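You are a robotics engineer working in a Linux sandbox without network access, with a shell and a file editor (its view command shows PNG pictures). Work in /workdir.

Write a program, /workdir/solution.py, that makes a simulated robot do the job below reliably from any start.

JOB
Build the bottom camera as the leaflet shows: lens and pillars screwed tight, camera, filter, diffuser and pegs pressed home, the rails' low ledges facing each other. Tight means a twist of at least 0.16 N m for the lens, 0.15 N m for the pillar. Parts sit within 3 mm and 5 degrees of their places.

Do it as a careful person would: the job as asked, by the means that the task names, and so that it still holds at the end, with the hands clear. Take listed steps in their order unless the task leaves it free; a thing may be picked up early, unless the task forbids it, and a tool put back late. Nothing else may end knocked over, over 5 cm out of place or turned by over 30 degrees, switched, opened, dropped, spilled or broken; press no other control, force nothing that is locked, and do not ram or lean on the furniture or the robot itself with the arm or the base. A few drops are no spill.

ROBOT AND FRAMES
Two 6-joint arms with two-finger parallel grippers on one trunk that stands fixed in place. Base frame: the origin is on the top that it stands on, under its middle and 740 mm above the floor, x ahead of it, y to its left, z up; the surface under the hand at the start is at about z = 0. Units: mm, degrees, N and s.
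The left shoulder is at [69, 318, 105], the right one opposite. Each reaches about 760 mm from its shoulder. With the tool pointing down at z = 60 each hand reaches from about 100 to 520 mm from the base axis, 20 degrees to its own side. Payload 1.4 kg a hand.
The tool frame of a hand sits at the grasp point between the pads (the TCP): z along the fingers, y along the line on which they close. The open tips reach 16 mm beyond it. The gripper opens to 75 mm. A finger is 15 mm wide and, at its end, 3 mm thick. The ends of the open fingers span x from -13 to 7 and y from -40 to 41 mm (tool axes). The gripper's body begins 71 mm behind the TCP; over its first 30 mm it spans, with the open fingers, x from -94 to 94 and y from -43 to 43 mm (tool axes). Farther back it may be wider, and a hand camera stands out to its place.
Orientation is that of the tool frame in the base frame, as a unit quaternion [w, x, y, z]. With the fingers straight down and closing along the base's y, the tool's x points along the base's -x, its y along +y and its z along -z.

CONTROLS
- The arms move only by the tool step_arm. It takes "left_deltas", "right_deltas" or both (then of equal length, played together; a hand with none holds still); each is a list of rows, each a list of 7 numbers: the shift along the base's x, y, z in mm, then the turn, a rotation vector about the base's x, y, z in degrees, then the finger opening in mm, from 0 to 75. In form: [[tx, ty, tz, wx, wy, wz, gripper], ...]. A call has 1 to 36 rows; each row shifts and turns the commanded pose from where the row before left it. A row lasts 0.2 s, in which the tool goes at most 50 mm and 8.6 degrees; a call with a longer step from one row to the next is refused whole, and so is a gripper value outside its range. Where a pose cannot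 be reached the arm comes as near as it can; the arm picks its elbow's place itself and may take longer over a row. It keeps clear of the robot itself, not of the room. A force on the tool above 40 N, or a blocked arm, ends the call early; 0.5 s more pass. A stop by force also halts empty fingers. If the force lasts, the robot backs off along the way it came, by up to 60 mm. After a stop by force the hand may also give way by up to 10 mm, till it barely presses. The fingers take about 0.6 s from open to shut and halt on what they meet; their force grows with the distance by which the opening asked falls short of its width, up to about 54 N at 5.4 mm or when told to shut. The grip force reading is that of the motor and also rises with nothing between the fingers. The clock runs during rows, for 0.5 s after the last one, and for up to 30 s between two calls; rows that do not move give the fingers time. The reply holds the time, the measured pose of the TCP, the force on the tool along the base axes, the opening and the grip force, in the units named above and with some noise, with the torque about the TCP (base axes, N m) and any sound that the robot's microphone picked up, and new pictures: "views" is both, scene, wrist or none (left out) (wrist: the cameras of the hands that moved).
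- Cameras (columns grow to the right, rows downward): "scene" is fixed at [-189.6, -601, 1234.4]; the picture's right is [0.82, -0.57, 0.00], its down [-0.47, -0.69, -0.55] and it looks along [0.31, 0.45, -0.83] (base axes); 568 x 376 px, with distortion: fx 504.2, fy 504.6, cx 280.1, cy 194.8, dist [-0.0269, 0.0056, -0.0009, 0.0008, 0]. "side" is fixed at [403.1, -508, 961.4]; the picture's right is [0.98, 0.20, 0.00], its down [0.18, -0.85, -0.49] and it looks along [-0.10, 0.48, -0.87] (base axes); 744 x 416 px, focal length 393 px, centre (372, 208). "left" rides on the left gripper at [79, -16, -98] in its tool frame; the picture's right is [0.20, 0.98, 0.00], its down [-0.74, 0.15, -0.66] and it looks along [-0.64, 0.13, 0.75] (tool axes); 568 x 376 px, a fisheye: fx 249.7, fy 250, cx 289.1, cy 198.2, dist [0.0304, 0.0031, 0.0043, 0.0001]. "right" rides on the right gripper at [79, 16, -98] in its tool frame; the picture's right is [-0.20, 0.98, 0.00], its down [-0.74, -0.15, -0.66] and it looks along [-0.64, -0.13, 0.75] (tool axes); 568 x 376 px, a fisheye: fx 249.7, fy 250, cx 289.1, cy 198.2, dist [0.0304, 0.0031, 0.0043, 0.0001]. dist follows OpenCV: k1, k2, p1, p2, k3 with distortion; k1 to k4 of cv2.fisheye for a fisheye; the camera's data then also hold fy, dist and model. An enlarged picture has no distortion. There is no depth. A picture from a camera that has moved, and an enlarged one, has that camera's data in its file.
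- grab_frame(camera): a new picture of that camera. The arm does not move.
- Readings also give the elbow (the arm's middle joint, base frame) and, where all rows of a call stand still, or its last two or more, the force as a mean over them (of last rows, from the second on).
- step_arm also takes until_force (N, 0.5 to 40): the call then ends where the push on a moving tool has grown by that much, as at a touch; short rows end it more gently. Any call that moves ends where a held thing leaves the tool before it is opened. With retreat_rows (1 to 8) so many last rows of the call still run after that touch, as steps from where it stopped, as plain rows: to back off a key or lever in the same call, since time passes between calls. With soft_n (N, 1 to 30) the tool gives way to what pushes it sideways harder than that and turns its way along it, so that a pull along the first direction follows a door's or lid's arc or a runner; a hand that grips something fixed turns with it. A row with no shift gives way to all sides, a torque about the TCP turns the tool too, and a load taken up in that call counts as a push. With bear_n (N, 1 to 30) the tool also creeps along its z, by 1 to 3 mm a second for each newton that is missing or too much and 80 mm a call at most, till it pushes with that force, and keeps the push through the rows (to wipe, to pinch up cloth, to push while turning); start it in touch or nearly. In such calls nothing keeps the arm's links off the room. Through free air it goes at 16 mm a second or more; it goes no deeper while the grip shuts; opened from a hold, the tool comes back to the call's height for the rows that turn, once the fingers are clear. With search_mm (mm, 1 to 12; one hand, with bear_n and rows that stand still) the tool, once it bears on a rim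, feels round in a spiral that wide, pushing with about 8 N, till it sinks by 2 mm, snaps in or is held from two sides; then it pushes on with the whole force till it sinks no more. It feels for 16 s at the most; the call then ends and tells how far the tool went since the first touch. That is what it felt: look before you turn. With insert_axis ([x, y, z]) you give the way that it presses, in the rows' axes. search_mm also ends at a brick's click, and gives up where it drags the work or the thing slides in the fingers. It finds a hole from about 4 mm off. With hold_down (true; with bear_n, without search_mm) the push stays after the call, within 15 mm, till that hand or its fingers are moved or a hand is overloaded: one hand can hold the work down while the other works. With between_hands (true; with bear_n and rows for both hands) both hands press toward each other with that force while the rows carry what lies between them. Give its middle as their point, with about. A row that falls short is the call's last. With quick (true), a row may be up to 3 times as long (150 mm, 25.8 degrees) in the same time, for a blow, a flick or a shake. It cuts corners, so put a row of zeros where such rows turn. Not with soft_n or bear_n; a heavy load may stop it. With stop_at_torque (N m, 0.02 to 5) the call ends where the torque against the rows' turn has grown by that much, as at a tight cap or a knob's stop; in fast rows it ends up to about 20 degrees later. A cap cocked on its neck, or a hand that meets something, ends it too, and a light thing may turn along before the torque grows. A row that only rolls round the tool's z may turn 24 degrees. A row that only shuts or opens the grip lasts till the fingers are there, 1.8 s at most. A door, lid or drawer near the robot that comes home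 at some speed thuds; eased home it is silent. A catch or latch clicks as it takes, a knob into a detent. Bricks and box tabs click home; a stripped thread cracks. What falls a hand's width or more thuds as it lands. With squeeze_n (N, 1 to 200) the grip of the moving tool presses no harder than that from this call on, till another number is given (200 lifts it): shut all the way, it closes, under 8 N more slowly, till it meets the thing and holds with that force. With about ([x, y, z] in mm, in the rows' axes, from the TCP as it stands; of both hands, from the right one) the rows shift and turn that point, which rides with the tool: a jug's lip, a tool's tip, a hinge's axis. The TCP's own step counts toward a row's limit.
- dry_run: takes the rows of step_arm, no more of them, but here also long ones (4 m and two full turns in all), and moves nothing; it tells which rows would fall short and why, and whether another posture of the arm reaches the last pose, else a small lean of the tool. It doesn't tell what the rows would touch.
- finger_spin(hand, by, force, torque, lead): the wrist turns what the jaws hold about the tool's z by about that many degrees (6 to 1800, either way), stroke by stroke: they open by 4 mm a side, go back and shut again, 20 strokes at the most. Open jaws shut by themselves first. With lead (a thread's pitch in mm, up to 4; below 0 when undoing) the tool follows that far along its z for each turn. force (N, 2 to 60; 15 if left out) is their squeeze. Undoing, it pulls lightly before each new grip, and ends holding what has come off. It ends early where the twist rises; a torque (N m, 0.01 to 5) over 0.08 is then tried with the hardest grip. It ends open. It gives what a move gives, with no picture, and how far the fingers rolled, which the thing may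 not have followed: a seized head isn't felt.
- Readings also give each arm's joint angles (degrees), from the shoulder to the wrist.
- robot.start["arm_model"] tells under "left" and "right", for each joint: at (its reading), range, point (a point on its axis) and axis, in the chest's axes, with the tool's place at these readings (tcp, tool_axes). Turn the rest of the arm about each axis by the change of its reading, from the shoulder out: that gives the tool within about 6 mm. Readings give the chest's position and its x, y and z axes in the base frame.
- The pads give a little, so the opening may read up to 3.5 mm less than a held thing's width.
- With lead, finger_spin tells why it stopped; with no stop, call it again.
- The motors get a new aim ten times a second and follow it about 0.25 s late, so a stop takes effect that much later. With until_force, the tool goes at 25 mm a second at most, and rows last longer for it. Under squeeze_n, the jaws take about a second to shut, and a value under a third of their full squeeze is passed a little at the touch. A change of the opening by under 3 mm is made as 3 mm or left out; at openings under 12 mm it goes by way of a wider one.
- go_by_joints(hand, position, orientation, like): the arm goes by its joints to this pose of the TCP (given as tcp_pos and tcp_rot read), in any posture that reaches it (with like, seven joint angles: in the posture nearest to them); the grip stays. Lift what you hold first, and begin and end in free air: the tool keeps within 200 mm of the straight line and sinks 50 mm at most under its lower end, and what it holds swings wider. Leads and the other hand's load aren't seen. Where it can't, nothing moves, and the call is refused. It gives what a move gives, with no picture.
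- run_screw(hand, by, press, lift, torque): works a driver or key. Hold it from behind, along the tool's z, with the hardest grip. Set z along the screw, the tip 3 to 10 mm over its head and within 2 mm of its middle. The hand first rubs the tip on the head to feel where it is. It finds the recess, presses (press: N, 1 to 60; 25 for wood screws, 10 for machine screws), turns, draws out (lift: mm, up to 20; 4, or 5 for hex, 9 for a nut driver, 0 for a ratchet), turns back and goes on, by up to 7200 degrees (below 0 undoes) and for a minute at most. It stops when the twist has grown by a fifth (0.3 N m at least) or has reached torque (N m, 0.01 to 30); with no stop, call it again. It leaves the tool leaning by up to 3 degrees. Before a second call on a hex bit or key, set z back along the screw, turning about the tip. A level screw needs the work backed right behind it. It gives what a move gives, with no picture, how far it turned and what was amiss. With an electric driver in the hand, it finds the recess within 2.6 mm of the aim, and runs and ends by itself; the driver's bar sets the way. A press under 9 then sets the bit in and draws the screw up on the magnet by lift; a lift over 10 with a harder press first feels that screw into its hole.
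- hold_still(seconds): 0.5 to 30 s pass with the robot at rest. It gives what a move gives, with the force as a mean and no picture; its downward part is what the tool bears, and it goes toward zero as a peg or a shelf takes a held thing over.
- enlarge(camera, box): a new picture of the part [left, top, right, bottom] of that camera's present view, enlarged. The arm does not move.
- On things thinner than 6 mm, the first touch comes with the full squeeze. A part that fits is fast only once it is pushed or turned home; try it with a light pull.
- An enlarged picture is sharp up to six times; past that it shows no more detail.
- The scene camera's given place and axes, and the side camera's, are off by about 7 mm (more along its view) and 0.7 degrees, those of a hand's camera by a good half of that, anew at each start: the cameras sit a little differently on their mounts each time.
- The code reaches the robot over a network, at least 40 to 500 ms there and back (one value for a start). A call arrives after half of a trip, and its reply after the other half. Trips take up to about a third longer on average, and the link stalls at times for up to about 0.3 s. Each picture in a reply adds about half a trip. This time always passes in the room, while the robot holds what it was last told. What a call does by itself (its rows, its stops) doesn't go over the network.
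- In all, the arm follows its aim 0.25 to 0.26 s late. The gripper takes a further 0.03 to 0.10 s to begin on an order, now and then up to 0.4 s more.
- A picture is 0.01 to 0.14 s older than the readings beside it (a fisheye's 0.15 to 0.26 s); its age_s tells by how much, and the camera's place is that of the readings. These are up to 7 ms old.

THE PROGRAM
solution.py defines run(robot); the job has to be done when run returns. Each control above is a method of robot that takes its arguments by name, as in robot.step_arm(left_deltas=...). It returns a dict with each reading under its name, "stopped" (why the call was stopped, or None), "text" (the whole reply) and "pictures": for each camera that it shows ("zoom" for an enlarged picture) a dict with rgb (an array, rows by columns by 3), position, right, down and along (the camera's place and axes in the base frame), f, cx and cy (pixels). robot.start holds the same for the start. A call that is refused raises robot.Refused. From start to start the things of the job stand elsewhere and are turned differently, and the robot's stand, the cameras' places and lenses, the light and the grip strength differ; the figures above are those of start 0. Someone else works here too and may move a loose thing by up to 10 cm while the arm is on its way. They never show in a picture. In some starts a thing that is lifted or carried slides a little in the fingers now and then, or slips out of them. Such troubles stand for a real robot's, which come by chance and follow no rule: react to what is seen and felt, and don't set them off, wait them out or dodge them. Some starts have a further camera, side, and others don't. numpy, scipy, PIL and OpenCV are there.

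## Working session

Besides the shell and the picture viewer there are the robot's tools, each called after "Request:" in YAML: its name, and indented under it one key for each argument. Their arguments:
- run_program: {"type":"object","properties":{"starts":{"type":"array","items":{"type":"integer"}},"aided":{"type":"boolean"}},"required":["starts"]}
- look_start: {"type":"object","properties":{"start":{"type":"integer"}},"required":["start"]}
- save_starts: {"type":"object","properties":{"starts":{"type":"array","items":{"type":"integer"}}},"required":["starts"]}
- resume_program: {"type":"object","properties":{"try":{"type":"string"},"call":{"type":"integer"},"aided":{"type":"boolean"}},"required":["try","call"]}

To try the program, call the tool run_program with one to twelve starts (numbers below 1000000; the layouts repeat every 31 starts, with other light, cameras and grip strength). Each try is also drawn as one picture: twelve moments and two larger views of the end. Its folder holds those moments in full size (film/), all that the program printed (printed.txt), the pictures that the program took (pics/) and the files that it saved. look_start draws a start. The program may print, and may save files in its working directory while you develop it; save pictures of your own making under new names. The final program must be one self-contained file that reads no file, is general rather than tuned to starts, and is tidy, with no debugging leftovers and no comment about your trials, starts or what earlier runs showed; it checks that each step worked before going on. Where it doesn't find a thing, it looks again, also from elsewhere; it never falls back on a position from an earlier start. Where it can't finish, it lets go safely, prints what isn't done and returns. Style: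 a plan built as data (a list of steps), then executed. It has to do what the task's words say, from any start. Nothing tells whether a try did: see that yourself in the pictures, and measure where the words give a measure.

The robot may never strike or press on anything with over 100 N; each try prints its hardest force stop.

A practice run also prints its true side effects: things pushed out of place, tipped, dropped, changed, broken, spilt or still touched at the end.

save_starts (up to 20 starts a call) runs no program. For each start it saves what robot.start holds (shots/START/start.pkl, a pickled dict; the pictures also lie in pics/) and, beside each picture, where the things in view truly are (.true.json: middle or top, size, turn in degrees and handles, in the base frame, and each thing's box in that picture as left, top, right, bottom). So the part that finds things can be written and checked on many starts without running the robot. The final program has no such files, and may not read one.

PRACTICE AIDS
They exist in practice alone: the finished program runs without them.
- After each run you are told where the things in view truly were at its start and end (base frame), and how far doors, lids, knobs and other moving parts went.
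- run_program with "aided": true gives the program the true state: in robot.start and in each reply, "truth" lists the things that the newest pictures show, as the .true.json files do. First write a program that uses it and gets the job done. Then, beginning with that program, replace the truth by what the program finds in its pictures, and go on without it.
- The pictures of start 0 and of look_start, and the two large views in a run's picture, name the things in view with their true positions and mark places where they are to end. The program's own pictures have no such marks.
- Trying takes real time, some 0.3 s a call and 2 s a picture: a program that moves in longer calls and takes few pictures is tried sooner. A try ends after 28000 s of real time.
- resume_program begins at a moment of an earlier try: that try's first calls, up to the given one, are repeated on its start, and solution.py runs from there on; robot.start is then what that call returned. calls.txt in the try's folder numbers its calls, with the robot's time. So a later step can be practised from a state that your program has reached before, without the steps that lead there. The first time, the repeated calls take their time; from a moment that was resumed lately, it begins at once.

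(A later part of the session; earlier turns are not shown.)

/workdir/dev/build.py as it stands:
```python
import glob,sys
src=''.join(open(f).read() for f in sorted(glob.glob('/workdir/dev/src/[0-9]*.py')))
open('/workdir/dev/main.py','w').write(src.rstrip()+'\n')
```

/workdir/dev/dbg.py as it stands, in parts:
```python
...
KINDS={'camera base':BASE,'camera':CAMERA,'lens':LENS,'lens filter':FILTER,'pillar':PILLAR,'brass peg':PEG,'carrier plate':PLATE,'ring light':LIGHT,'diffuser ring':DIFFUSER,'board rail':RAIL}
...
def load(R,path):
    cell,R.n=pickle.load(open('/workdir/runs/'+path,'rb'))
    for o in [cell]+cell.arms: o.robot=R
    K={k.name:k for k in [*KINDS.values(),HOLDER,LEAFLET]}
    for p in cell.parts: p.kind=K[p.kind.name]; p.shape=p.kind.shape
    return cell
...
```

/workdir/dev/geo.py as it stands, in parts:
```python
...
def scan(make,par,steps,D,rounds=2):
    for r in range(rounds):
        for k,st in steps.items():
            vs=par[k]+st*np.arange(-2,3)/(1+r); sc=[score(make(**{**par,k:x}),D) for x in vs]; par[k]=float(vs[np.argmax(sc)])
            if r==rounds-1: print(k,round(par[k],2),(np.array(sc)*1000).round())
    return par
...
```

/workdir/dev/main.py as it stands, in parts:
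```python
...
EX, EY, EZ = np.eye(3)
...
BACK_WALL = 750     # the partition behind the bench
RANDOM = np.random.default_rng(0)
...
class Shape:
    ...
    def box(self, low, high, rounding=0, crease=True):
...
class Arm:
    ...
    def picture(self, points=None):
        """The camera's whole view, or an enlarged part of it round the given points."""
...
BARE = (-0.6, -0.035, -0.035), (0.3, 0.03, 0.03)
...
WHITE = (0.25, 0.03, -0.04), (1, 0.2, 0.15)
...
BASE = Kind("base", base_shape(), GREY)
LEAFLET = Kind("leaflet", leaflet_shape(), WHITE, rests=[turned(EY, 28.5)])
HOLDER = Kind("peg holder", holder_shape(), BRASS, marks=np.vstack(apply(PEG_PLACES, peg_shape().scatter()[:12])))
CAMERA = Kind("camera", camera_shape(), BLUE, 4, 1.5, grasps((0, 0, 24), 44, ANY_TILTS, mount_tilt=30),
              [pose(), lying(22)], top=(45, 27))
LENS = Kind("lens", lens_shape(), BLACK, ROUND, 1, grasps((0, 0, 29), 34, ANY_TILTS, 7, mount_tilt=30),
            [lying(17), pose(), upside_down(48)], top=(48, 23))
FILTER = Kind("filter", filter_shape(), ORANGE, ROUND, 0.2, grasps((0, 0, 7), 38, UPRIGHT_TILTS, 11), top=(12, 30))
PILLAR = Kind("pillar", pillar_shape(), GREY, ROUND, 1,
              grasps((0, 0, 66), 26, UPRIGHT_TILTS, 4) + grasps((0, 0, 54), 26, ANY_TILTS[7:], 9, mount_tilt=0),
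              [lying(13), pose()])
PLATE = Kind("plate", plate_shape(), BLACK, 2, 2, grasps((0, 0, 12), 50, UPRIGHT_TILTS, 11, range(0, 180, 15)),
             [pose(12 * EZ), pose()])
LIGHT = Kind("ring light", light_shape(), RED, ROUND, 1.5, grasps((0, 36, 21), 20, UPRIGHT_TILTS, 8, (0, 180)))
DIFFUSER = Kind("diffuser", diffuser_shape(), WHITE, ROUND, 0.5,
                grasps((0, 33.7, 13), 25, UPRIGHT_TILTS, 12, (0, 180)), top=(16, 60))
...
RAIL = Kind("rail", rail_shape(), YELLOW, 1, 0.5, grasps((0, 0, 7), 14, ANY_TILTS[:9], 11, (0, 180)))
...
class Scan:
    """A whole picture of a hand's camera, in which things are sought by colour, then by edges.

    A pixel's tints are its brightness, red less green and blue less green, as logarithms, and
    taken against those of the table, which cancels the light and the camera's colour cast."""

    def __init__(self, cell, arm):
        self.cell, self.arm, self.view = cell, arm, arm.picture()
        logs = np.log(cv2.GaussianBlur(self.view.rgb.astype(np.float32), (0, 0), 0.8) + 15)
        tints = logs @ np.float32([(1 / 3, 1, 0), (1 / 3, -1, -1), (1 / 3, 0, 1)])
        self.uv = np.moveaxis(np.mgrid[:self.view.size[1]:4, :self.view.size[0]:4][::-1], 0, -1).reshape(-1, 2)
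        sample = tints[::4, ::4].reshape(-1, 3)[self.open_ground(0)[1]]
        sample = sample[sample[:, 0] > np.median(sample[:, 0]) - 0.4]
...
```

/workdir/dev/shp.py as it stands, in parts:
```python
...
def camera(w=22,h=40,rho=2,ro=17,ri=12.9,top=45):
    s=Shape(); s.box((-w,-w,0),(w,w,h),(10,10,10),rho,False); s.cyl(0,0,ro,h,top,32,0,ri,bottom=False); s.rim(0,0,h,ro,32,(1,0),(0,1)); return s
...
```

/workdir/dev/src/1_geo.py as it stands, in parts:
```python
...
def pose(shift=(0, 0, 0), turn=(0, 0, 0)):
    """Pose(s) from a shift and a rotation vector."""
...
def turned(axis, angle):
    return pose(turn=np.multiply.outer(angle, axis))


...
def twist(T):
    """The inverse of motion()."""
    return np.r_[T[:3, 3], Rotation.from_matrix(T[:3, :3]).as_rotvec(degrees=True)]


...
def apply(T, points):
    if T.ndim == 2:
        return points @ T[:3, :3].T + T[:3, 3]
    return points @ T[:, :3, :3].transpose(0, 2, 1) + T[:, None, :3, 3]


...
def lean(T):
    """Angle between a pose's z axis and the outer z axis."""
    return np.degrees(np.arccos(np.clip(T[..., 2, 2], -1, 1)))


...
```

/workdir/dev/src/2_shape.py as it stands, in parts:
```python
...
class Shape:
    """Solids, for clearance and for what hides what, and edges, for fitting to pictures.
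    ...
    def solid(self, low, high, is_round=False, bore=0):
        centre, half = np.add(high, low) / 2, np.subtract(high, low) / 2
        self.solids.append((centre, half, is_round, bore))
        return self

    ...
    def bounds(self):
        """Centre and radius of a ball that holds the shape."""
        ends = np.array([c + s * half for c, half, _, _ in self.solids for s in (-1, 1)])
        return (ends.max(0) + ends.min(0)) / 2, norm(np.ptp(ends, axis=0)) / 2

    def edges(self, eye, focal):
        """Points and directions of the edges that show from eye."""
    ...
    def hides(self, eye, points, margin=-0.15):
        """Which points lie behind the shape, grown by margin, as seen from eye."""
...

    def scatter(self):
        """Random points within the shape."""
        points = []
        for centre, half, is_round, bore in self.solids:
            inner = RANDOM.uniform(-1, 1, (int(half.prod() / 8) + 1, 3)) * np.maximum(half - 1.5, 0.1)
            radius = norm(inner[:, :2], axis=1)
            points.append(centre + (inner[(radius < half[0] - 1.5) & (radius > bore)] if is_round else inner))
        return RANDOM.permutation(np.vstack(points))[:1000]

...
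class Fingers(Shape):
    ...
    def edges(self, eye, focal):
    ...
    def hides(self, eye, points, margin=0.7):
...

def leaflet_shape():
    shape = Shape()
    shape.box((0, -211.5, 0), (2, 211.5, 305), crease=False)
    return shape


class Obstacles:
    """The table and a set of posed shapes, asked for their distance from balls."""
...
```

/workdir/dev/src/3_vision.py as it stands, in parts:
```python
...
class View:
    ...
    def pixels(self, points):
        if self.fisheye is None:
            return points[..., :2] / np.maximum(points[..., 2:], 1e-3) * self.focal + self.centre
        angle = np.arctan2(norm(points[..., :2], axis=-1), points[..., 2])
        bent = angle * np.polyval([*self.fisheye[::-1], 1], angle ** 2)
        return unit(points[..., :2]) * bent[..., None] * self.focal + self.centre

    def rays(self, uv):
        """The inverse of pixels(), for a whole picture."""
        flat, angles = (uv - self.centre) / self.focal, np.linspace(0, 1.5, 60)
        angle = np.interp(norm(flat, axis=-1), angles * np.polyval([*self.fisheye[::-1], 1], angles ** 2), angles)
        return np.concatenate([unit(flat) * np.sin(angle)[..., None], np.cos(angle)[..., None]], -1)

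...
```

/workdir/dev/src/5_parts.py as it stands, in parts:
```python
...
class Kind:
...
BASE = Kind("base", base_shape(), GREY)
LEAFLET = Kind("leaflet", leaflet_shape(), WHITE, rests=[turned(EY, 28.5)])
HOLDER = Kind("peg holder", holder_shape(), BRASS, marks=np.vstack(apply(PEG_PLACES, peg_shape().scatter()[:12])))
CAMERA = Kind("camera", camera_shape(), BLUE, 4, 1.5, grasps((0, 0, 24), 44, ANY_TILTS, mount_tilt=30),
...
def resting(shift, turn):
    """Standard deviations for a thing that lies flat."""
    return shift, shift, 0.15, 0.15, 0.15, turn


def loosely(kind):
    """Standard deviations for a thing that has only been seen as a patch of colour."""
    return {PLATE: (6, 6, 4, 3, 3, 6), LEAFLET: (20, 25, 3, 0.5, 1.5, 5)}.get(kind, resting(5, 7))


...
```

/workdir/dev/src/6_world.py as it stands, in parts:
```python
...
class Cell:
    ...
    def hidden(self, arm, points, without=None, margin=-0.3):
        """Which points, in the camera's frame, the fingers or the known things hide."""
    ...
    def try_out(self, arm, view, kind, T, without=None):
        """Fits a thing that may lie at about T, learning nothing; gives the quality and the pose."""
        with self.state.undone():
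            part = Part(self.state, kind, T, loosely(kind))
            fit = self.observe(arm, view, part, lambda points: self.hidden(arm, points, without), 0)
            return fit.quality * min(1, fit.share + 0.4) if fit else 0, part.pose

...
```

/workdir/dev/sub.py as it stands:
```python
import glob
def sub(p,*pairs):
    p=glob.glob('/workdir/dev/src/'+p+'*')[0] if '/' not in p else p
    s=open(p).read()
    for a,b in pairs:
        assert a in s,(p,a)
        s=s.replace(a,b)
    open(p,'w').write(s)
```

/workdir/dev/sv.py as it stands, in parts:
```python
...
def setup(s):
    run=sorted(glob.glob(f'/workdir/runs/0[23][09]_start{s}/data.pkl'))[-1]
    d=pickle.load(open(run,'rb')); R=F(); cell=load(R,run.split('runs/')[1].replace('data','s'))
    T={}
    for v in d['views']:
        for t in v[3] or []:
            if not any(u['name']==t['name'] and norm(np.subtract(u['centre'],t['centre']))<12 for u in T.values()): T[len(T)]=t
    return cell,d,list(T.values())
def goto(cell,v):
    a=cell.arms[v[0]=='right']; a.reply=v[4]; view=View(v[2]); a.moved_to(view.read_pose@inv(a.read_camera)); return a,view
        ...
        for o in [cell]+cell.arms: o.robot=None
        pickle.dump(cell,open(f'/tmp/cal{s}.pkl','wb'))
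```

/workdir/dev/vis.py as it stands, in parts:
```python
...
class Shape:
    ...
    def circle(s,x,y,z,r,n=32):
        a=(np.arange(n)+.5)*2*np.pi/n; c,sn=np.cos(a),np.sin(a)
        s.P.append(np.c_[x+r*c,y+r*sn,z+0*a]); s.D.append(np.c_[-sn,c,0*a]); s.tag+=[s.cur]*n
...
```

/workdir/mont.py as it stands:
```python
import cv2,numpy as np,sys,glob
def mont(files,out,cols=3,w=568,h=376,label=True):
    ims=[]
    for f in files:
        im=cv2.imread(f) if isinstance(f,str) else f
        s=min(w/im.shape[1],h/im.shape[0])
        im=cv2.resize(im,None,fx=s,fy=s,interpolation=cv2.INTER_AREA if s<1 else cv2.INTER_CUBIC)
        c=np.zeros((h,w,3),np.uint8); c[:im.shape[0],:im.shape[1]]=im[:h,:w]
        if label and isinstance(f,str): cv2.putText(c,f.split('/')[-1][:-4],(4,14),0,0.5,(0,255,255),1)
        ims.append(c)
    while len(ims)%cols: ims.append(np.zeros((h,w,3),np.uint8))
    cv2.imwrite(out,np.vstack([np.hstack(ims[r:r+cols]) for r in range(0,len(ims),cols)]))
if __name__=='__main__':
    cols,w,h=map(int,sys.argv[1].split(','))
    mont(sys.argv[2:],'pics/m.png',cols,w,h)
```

```bash
cd /workdir/dev; cat > src/75_find.py <<'EOF'
# ---------------------------------------------------------------- finding things

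@dataclass(eq=False)
class Sighting:
    kind: Kind
    pose: np.ndarray
    merit: float    # from 0 to 1: how well both colour and edges agree

    @property
    def middle(self):
        return apply(self.pose, self.kind.shape.bounds()[0])


class Scan:
    """A whole picture of a hand's camera, in which things are sought by colour, then by edges.

    A pixel's tints are its brightness, red less green and blue less green, as logarithms, and
    taken against those of the table, which cancels the light and the camera's colour cast."""

    def __init__(self, cell, arm, sought=None):
        self.cell, self.arm, self.sought, self.view = cell, arm, sought, arm.picture()
        self.camera = arm.camera_place.pose
        grid = np.moveaxis(np.mgrid[:self.view.size[1]:4, :self.view.size[0]:4][::-1], 0, -1)
        self.rays = self.view.rays(grid.reshape(-1, 2))
        depth = self.camera[2, 3] / np.maximum(-self.rays @ self.camera[2, :3], 0.05)
        self.shown = (self.rays[:, 2] > 0.5) & ~cell.hidden(arm, self.rays * depth[:, None], sought, 3)
        logs = np.log(cv2.GaussianBlur(self.view.rgb.astype(np.float32), (0, 0), 0.8) + 15)
        tints = logs @ np.float32([(1 / 3, 1, 0), (1 / 3, -1, -1), (1 / 3, 0, 1)])
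        sample = tints[::4, ::4].reshape(-1, 3)[self.bench(0)[1]]
        sample = sample[np.abs(sample[:, 0] - np.median(sample[:, 0])) < 0.4]
        greenest = sample[sample[:, 1:].sum(1) <= np.percentile(sample[:, 1:].sum(1), 30)]
        self.tints = tints - np.median(greenest, axis=0)
        self.open = cv2.resize(np.float32(self.shown.reshape(grid.shape[:2])), tuple(self.view.size))

    def bench(self, height):
        """Where every fourth pixel's ray meets a level, and which of these are near and in plain view."""
        depth = (self.camera[2, 3] - height) / np.maximum(-self.rays @ self.camera[2, :3], 0.05)
        points = apply(self.camera, self.rays * depth[:, None])
        return points, self.shown & (points[:, 0] > 0) & (points[:, 0] < BACK_WALL) & (depth < 680)

    def mask(self, colour):
        mask = np.float32(cv2.inRange(self.tints, *map(np.float32, colour)) > 0)
        return cv2.GaussianBlur(mask, (0, 0), 1.2) * self.open

    def sample(self, maps, points):
        uv = self.view.pixels(apply(inv(self.camera), points))
        return cv2.remap(maps, uv.astype(np.float32), None, cv2.INTER_LINEAR)

    def patches(self, kind, rest):
        """Poses at rest in which a kind's colour fills its shape, with bare table round it."""
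        middle, size = apply(rest, kind.shape.bounds()[0]), kind.shape.bounds()[1]
        body = apply(rest, kind.shape.scatter()) - middle
        around = body * (1 + (32, 32, 0) / np.ptp(body, axis=0))
        around = around[~kind.shape.hides(apply(inv(rest), 1e5 * EZ), apply(inv(rest), around + middle), 3)][:48]
        inside = body[:48] if kind.marks is None else kind.marks - middle
        maps = np.dstack([self.mask(kind.colour), self.mask(BARE), self.open])
        points, good = self.bench(middle[2] + inside[:, 2].mean())
        good &= maps[::4, ::4, 0].ravel() > 0.4

        def poses(places):
            return pose(places * (1, 1, 0) + middle * EZ, places * EZ)

        def scores(places):
            within, beside = (self.sample(maps, apply(poses(places), each)).mean(1) for each in (inside, around))
            within, beside = (each / each[:, 2:].clip(0.7) for each in (within, beside))
            return within[:, 0] * beside[:, 1] - beside[:, 0] / 2

        if not good.any():
            return []
        yaws = RANDOM.uniform(-1, 1, 1500) * (25 if kind is LEAFLET else 180)
        offsets = apply(turned(EZ, yaws), RANDOM.choice(inside, (1500, 1)))[:, 0]
        places = np.c_[(RANDOM.choice(points[good], 1500) - offsets)[:, :2], yaws]
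        for width in (1, 0.5, 0.25, 0):
            values, peaks = scores(places), []
            while len(peaks) < 6 and values.max() > 0.16 - 0.1 * width:
                peaks.append((values.max(), places[values.argmax()]))
                values[norm(places[:, :2] - peaks[-1][1][:2], axis=1) < 25 + size / 4] = 0
            if not peaks:
                return []
            places = np.array([place for _, place in peaks])
            jitter = RANDOM.normal(size=(120, 1, 3)) * width * (3 + size / 20, 3 + size / 20, 3 + 300 / size)
            places = np.vstack([places, *(places + jitter)])
        return [(value, poses(place) @ pose(-middle) @ rest) for value, place in peaks if value > 0.6 * peaks[0][0]]

    def find(self, kind, rests):
        sightings = []
        for value, T in (patch for rest in rests for patch in self.patches(kind, rest)):
            quality, T = max((self.cell.try_out(self.arm, self.view, kind, each, self.sought)
                              for each in either_way(kind, T)), key=lambda tried: tried[0])
            if quality > 0.4:
                sightings.append(Sighting(kind, T, quality * np.sqrt(value)))
        return sightings


def either_way(kind, T):
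    """A pose and, where that differs only in detail, the same turned end for end."""
    if kind is RAIL or 45 < lean(T) < 135:
        middle = pose(apply(T, kind.shape.bounds()[0]))
        return [T, middle @ turned(EZ, 180) @ inv(middle) @ T]
    return [T]


EOF
python build.py; cat > sv2.py <<'EOF'
from sv import *
import time
def fake(a,v): a.picture=lambda points=None: goto(cell,v)[1]
for s in map(int,sys.argv[1:]):
    _,d,T=setup(s); cell=pickle.load(open(f'/tmp/cal{s}.pkl','rb')); K={k.name:k for k in KINDS.values()}
    for p in cell.parts: p.kind=K[p.kind.name]; p.shape=p.kind.shape
    true=cell.parts; cell.parts=[]; t0=time.process_time(); ims=[]; S=[]
    for i,v in enumerate(d['views']):
        if v[1]==-65: continue
        a=cell.arms[v[0]=='right']; fake(a,v); sc=Scan(cell,a); im=sc.view.rgb[:,:,::-1].copy(); im[sc.mask(BARE)>0.5,1]=200
        for kind in (LEAFLET,BASE,PLATE,HOLDER,LIGHT,DIFFUSER,RAIL,CAMERA,FILTER,LENS,PILLAR):
            for g in sc.find(kind,kind.rests[:1]):
                S.append(g); C=inv(a.camera_place.pose)@g.pose
                for u in sc.view.pixels(apply(C,kind.shape.edges(inv(C)[:3,3],250)[0])): cv2.circle(im,tuple(u.astype(int)),0,(0,0,255),-1)
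        ims.append(im)
    print(s,'cpu',round(time.process_time()-t0)); ims+=[0*im]*2
    for kind in (LEAFLET,BASE,PLATE,HOLDER,LIGHT,DIFFUSER,RAIL,CAMERA,FILTER,LENS,PILLAR):
        G=sorted([g for g in S if g.kind is kind],key=lambda g:-g.merit); out=[]
        while G:
            g=G[0]; c=[h for h in G if norm(h.middle-g.middle)<20]; G=[h for h in G if h not in c]
            e=min([norm((g.middle-p.middle)[:2]) for p in true if p.kind is kind],default=-1)
            out.append('%s%.2fx%d'%('+' if 0<=e<12 else '-' if e>0 else str(g.middle[:2].astype(int)),g.merit,len(c)))
        print('  ',kind.name[:6],*out[:7],end=';')
    print()
    cv2.imwrite('/workdir/pics/m.png',np.vstack([np.hstack(ims[i:i+3]) for i in range(0,12,3)]))
EOF
(python sv2.py 0 1 2 3 > /tmp/a.txt &  python sv2.py 7 6 5 4 >/tmp/b.txt; wait); cat /tmp/a.txt /tmp/b.txt
```

```text
0 cpu 44
   leafle [538 192]0.29x2 [323 146]0.28x1 [526 163]0.26x1 [602 204]0.21x1;   base +0.60x5;   plate +0.59x5;   peg ho [460 429]0.74x3 [208 203]0.42x2 [455 479]0.40x1 [181 187]0.40x1 [467 379]0.35x1 [462 134]0.33x1;   ring l +0.49x2;   diffus +0.67x4;   rail +0.62x4 +0.56x5 -0.50x2 -0.45x2 -0.44x2 -0.44x1 -0.31x2;   camera +0.63x4;   filter +0.45x2;   lens +0.52x2;   pillar +0.64x4 +0.64x2 +0.56x1 -0.48x3 -0.45x3 -0.42x1 -0.39x1;
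1 cpu 51
   leafle [611 206]0.63x5 [  0 248]0.36x1 [520 152]0.24x1 [607  86]0.24x1;   base +0.55x2;   plate +0.60x4;   peg ho [429 450]0.81x3 [438 501]0.54x2 [422 407]0.29x1;   ring l +0.63x4;   diffus +0.73x5;   rail +0.64x5 +0.59x6 -0.50x3 -0.44x1 -0.39x3 -0.37x2 -0.29x1;   camera +0.72x6;   filter +0.45x2;   lens +0.59x2 -0.30x1 -0.26x1;   pillar +0.62x5 -0.61x2 -0.51x1 -0.50x1 -0.44x2 -0.39x1 -0.39x1;
2 cpu 53
   leafle [625 278]0.40x1 [629 326]0.32x1 [602 361]0.29x1 [  2 185]0.17x1;   base +0.72x3 -0.47x1 -0.40x1;   plate +0.54x5;   peg ho [398 551]0.88x2 [428 588]0.49x2 [367 514]0.42x2 [338 480]0.42x1 [394 513]0.37x1 [421 276]0.31x1 [363 475]0.28x1;   ring l +0.67x4 -0.22x1;   diffus +0.57x3;   rail +0.59x4 +0.59x5 -0.40x2 -0.34x2 -0.34x2 -0.32x1 -0.31x1;   camera +0.76x1 -0.32x1;   filter +0.51x3;   lens +0.54x2 -0.28x1;   pillar -0.54x1 +0.52x6 -0.47x2 -0.46x1 -0.44x1 -0.41x1 -0.30x1;
3 cpu 60
   leafle [636 -11]0.40x1 [573  96]0.35x1 [537 102]0.29x1 [196 -84]0.21x1;   base +0.71x5;   plate +0.63x3;   peg ho [407 375]0.83x4 [400 321]0.43x4 [415 425]0.39x2 [421 468]0.34x2 [462  53]0.33x1 [394 288]0.28x1;   ring l +0.56x3;   diffus +0.72x5;   rail +0.56x5 +0.55x6 -0.42x3 -0.32x3 -0.29x3;   camera +0.80x9;   filter +0.44x2 -0.21x1;   lens +0.49x2 -0.30x1 -0.24x1 -0.19x1;   pillar +0.61x2 +0.60x5 -0.58x1 -0.50x2 +0.49x3 -0.46x2 -0.39x1;
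7 cpu 42
   leafle [640 207]0.61x2 [568 193]0.29x1 [546 152]0.25x1 [638 313]0.24x1 [633  -9]0.18x1;   base +0.58x6 -0.34x1;   plate +0.59x5;   peg ho [475 398]0.79x4 [467 350]0.39x2 [479 453]0.33x1 [522  96]0.30x1 [396 282]0.30x1;   ring l +0.59x4;   diffus +0.74x6;   rail +0.56x5 +0.54x4 -0.41x1 -0.32x1 -0.32x1 -0.29x1;   camera +0.70x7;   filter +0.50x3;   lens +0.58x4;   pillar +0.64x3 +0.57x1 +0.57x5 +0.56x4 -0.47x1 -0.36x1 -0.34x1;
6 cpu 49
   leafle [ 628 -241]0.43x1 [   7 -307]0.31x1 [   4 -391]0.30x1 [ 260 -130]0.24x1 [269  75]0.19x1;   base +0.81x4;   plate;   peg ho [317  98]0.93x7 [322 144]0.61x3 [327 189]0.55x1 [312  50]0.51x4 [ 120 -291]0.37x2 [509 -57]0.36x1 [ 157 -252]0.33x1;   ring l +0.60x2;   diffus +0.68x2;   rail +0.60x5 +0.54x5 -0.44x2 -0.37x3 -0.32x1 -0.29x1 -0.29x1;   camera +0.70x8;   filter +0.48x6;   lens +0.61x5 -0.24x1;   pillar +0.63x5 -0.61x4 +0.58x5 -0.52x2 +0.48x3 -0.46x1 -0.39x1;
5 cpu 49
   leafle [ 627 -182]0.66x2 [   1 -389]0.32x1 [343 -54]0.21x1 [634 -26]0.20x1;   base +0.65x4 -0.30x1;   plate +0.61x6;   peg ho [382 157]0.92x6 [381 104]0.52x4 [384 213]0.52x3 [389 270]0.37x2;   ring l +0.25x1;   diffus +0.72x3;   rail +0.64x4 +0.56x4 -0.44x2 -0.43x2 -0.37x2 -0.34x2 -0.33x2;   camera +0.72x8;   filter +0.61x6;   lens +0.56x5 -0.34x1 -0.26x1 -0.25x1;   pillar +0.63x5 +0.54x5 +0.50x3 +0.47x3 -0.37x1 -0.30x1 -0.26x1;
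4 cpu 53
   leafle [ 587 -178]0.46x1 [   5 -286]0.33x1 [ 549 -268]0.31x1 [ 593 -421]0.25x1 [ 577 -296]0.24x1 [ 574 -334]0.23x1 [ 44 229]0.22x1;   base +0.74x2;   plate +0.66x4;   peg ho [384 -56]0.88x7 [386  -7]0.54x5 [ 381 -108]0.51x3 [ 477 -282]0.23x1 [ 482 -356]0.21x1 [ 525 -458]0.17x1;   ring l +0.22x1;   diffus +0.67x2;   rail +0.66x5 +0.62x5 -0.36x2 -0.32x1 -0.23x1;   camera +0.67x10;   filter +0.49x6;   lens +0.58x4 -0.25x1 -0.25x1 -0.23x1;   pillar -0.66x6 +0.60x4 +0.60x6 +0.48x5 -0.42x1 -0.34x1 -0.33x1;
```

```bash
cd /workdir/dev; python sv2.py 6 >/dev/null
```

```text
(no output)
```

View /workdir/pics/m.png

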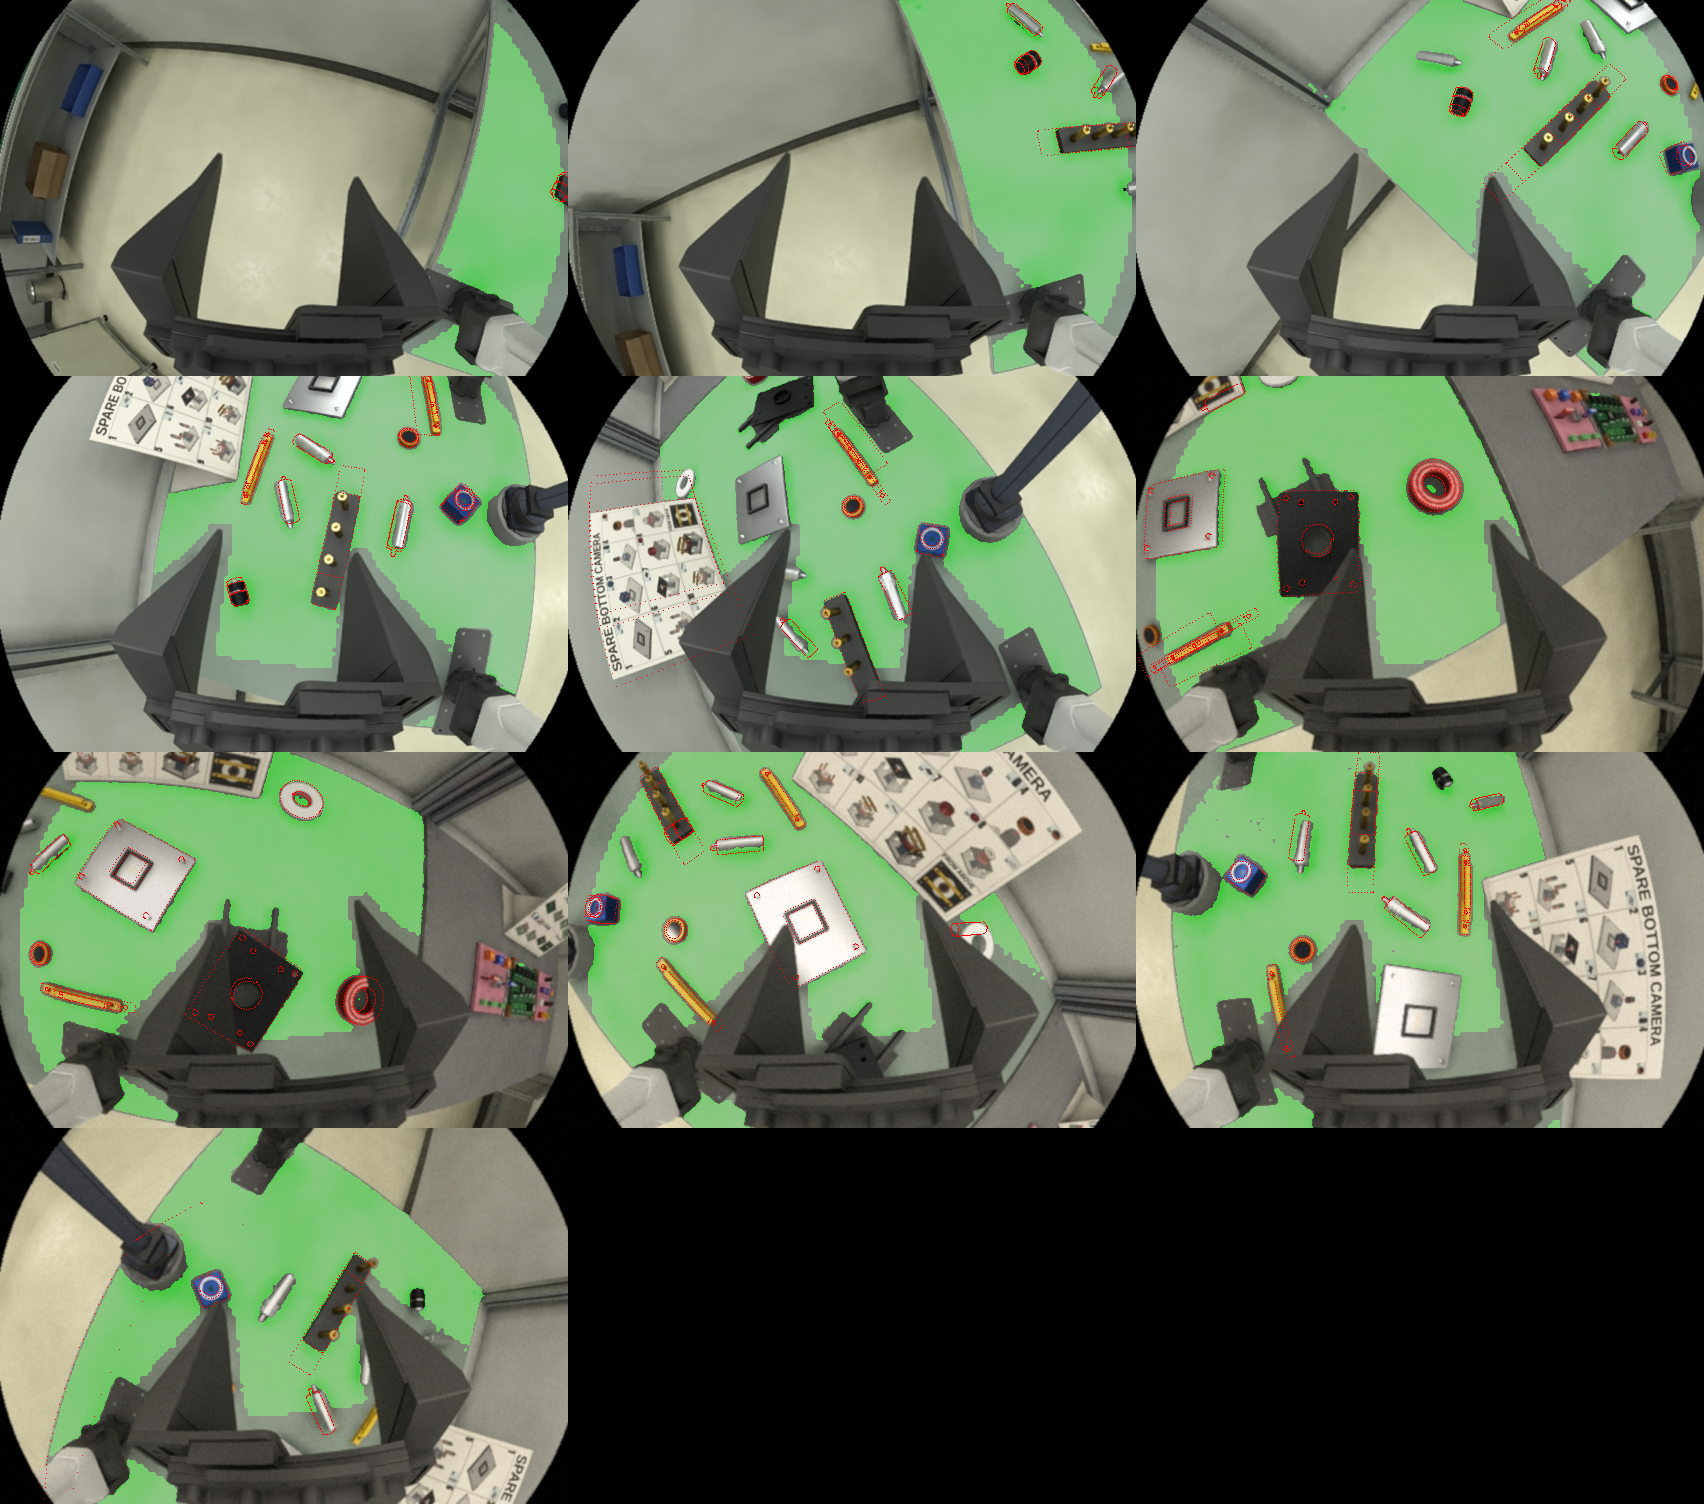

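```bash
cd /workdir/dev; cat > e1.py <<'EOF'
from sub import sub
sub('75_find',
('''        yaws = RANDOM.uniform(-1, 1, 1500) * (25 if kind is LEAFLET else 180)
''','''        yaws = RANDOM.uniform(-180, 180, 1200)
'''),
('''RANDOM.choice(inside, (1500, 1)))[:, 0]''','''RANDOM.choice(inside, (1200, 1)))[:, 0]'''),
('''RANDOM.choice(points[good], 1500)''','''RANDOM.choice(points[good], 1200)'''),
('''        for width in (1, 0.5, 0.25, 0):
            values, peaks = scores(places), []
            while len(peaks) < 6 and values.max() > 0.16 - 0.1 * width:
                peaks.append((values.max(), places[values.argmax()]))
                values[norm(places[:, :2] - peaks[-1][1][:2], axis=1) < 25 + size / 4] = 0
''','''        for width in (1, 0.6, 0.3, 0.15, 0):
            values, peaks = scores(places), []
            while len(peaks) < 5 and values.max() > 0.16 - 0.1 * width:
                peaks.append((values.max(), places[values.argmax()]))
                apart = apply(inv(poses(peaks[-1][1])), places)
                values[(np.abs(apart) < 0.8 * extent + 8)[:, :2].all(1)] = 0
'''),
('''        around = body * (1 + (32, 32, 0) / np.ptp(body, axis=0))
''','''        extent = np.ptp(body, axis=0)
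        around = body * (1 + (28, 28, 0) / extent)
'''),
('''        middle, size = apply(rest, kind.shape.bounds()[0]), kind.shape.bounds()[1]
''','''        middle, size = apply(rest, kind.shape.centroid()), kind.shape.bounds()[1]
'''),
('around + middle), 3)][:48]','around + middle), 3)][:64]'),('body[:48]','body[:64]'),
('size=(120, 1, 3)','size=(90, 1, 3)'),
('if value > 0.6 * peaks[0][0]]','if value > 0.4 * peaks[0][0]]'),
('''            if quality > 0.4:''','''            if quality > 0.3:'''),
('''middle = pose(apply(T, kind.shape.bounds()[0]))''','''middle = pose(apply(T, kind.shape.centroid()))'''),
('''self.kind.shape.bounds()[0])''','''self.kind.shape.centroid())'''),
('''def either_way(''','''class Bench:
    """A map of where the bare table top has been seen."""

    GRID = np.moveaxis(np.mgrid[0:BACK_WALL:5, -1000:1000:5, 0:1], 0, -1)[:, :, 0].astype(float)

    def __init__(self):
        self.bare = np.zeros(self.GRID.shape[:2], bool)

    def note(self, scan):
        bare = scan.sample(scan.mask(BARE), self.GRID.reshape(1, -1, 3).reshape(self.GRID.shape)) > 0.7
        self.bare |= bare & (norm(self.GRID - scan.camera[:3, 3], axis=-1) < 750)

    def is_bare(self, points):
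        cells = np.round((points[..., :2] - self.GRID[0, 0, :2]) / 5).astype(int)
        return self.bare[tuple(np.moveaxis(cells.clip(0, np.subtract(self.bare.shape, 1)), -1, 0))]

    def leaflet(self):
        """The pose of the leaflet, from the gap that it leaves in the map."""
        front = [(0, y, 0) for y in range(-200, 201, 16)]
        rim = np.array(front + [(x, y, 0) for x in range(8, 100, 10) for y in (-211, 211)])
        outward = np.array([-EX] * len(front) + [-EY, EY] * 10)
        best = RANDOM.uniform((450, -500, -20), (660, 500, 20), (20000, 3))
        for width in (8, 3, 0):
            poses = pose(best * (1, 1, 0), best * EZ)
            score = sum(np.sign(step) * self.is_bare(apply(poses, rim + step * outward)).sum(1)
                        for step in (-15, -5, 5, 15))
            best = best[score.argmax()] + width * RANDOM.normal(size=(1000, 3)) * (1, 1, 0.3)
        return poses[score.argmax()] @ turned(EY, 28.5)


def either_way('''))
sub('75_find',('self.GRID.reshape(1, -1, 3).reshape(self.GRID.shape)','self.GRID'))
sub('2_shape',('''    def scatter(self):''','''    def centroid(self):
        return np.average([solid[0] for solid in self.solids], 0, [solid[1].prod() for solid in self.solids])

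    def scatter(self):'''),
('''def leaflet_shape():
    shape = Shape()
    shape.box((0, -211.5, 0), (2, 211.5, 305), crease=False)
    return shape


''',''))
sub('5_parts',('''LEAFLET = Kind("leaflet", leaflet_shape(), WHITE, rests=[turned(EY, 28.5)])
''',''),('''    return {PLATE: (6, 6, 4, 3, 3, 6), LEAFLET: (20, 25, 3, 0.5, 1.5, 5)}.get(kind, resting(5, 7))''','''    return (5, 5, 4, 3, 3, 5) if kind is PLATE else resting(2.5, 3)'''))
sub('/workdir/dev/dbg.py',("HOLDER,LEAFLET","HOLDER"))
sub('/workdir/dev/sv2.py',("LEAFLET,",""),("S=[]\n","S=[]; B=Bench()\n"),("sc=Scan(cell,a);","sc=Scan(cell,a); B.note(sc);"),("ims+=[0*im]*2","ims+=[0*im]*2; print(twist(B.leaflet()@turned(EY,-28.5))); cv2.imwrite(f'/workdir/pics/b{s}.png',B.bare[::-1,::-1]*np.uint8(255))"),("norm((g.middle-p.middle)[:2]) for p in true if p.kind is kind","norm((g.middle-t['centre'])[:2]) for t in T if KINDS[t['name']] is kind"))
EOF
python e1.py; python build.py; (python sv2.py 0 1 2 3 > /tmp/a.txt &  python sv2.py 7 6 5 4 >/tmp/b.txt; wait); cat /tmp/a.txt /tmp/b.txt; cd ..; python mont.py 4,400,150 pics/b[0-7].png
```

```text
0 cpu 14
[521.14 206.24   0.     0.     0.     1.21]
   base +0.57x3;   plate +0.57x5;   peg ho [462 429]0.72x2 [468 382]0.38x1 [204 212]0.33x1 [449 533]0.27x1 [448 103]0.24x1;   ring l +0.41x2 -0.20x1;   diffus +0.64x3;   rail +0.52x4 -0.50x1 +0.46x2 -0.31x2 -0.19x1;   camera +0.24x2;   filter +0.39x2;   lens +0.60x2 -0.21x1 -0.19x1 -0.17x1 -0.17x1;   pillar +0.51x4 -0.40x2 -0.39x2 -0.35x1 -0.31x1 -0.28x1 -0.27x1;
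1 cpu 14
[531.91 208.06   0.     0.     0.    -0.69]
   base +0.59x2 -0.22x1;   plate +0.62x4;   peg ho [429 450]0.83x2 [439 501]0.37x1 [398  31]0.27x1 [429 219]0.26x1 [392  56]0.26x1 [424 407]0.25x1;   ring l +0.60x4;   diffus +0.70x5;   rail +0.54x4 +0.53x4 -0.36x2 -0.28x1;   camera +0.30x2;   filter +0.39x1 -0.14x1;   lens -0.38x2 -0.32x1 -0.28x1 -0.28x2 -0.23x1 -0.22x1 -0.21x1;   pillar +0.55x5 +0.48x3 +0.45x2 -0.39x1 -0.39x1 -0.32x2 -0.31x1;
2 cpu 15
[548.04 281.39   0.    -0.     0.    -6.71]
   base +0.45x1;   plate +0.62x5;   peg ho [398 552]0.70x2 [367 515]0.64x1 [416 347]0.32x3 [363 474]0.21x1 [474 641]0.20x1 [409 289]0.20x1;   ring l +0.62x4;   diffus +0.58x3 -0.34x1;   rail +0.60x4 +0.47x2 -0.41x1 -0.36x1 -0.28x1 -0.27x1;   camera +0.29x1;   filter +0.40x2;   lens +0.33x2 -0.22x2 -0.21x1 -0.20x1 -0.19x1 -0.19x1 -0.18x1;   pillar +0.45x5 +0.42x2 -0.39x1 -0.39x3 +0.37x1 -0.26x1 -0.24x1;
3 cpu 16
[564.71 104.43   0.     0.     0.    -1.21]
   base +0.67x4 -0.22x1;   plate +0.55x1;   peg ho [408 375]0.84x4 [437  42]0.28x2 [584   5]0.24x1 [488 123]0.22x1;   ring l +0.54x2;   diffus +0.72x4;   rail +0.55x3 +0.43x4 -0.29x2 -0.27x1 -0.23x1;   camera +0.36x7 -0.21x2;   filter +0.41x2;   lens +0.36x1 -0.26x1 -0.23x1 -0.22x1 -0.21x1 -0.21x1 -0.20x1;   pillar +0.52x5 -0.51x2 -0.41x1 -0.38x2 +0.38x2 -0.36x1 -0.36x1;
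7 cpu 15
[560.37 208.97   0.    -0.     0.    -1.25]
   base +0.76x3 -0.29x1 -0.18x1;   plate +0.55x4 -0.22x1;   peg ho [474 397]0.75x4;   ring l +0.52x3;   diffus +0.71x6;   rail +0.56x2 +0.48x2 -0.34x1 -0.30x1 -0.30x1 -0.24x1 -0.22x1;   camera -0.34x4 -0.23x1;   filter +0.48x3 -0.13x1;   lens +0.53x5 -0.24x1 -0.21x1 -0.20x1 -0.18x1 -0.15x1;   pillar +0.63x5 +0.54x1 +0.51x3 -0.41x1 -0.38x1 +0.38x1 -0.37x1;
6 cpu 13
[ 559.73 -253.15    0.     -0.     -0.      4.74]
   base +0.82x1 -0.31x1;   plate +0.47x3;   peg ho [317  99]0.93x6 [318  46]0.31x1 [ 156 -244]0.24x1 [ 152 -210]0.23x1;   ring l +0.44x1;   diffus +0.65x3;   rail +0.58x4 +0.51x2 -0.26x2 -0.24x1 -0.20x1;   camera +0.38x4;   filter +0.42x5 -0.14x1;   lens +0.58x5 -0.24x1 -0.18x1 -0.16x1;   pillar +0.47x5 -0.45x3 +0.38x5 +0.34x3 -0.32x1 -0.28x1 -0.26x1;
5 cpu 14
[ 551.89 -179.81    0.     -0.      0.     -1.87]
   base +0.85x2;   plate +0.66x6;   peg ho [382 154]0.92x4 [390 253]0.39x1 [ 219 -245]0.24x1;   ring l;   diffus +0.73x2;   rail +0.63x4 +0.48x4 -0.35x1 -0.24x1;   camera +0.63x4;   filter +0.50x6 -0.15x1;   lens +0.56x4 -0.22x1 -0.21x1 -0.20x2 -0.16x1 -0.16x1 -0.13x1;   pillar +0.59x3 +0.53x5 +0.44x5 -0.43x1 -0.40x1 -0.38x2 -0.32x2;
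4 cpu 14
[ 516.4  -286.7     0.      0.      0.      0.01]
   base +0.79x3;   plate +0.68x4;   peg ho [384 -56]0.86x5 [ 380 -106]0.53x1 [387  -7]0.36x1 [ 465 -404]0.18x1 [ 465 -363]0.15x1;   ring l;   diffus +0.70x2;   rail +0.56x4 +0.53x3 -0.27x1 -0.25x1 -0.19x1 -0.18x1;   camera +0.32x5;   filter +0.42x5 -0.16x1;   lens +0.42x3 -0.24x1 -0.22x2 -0.18x1 -0.13x1;   pillar +0.67x6 +0.65x5 +0.56x5 +0.46x5 -0.40x2 -0.27x1 -0.27x1;
```

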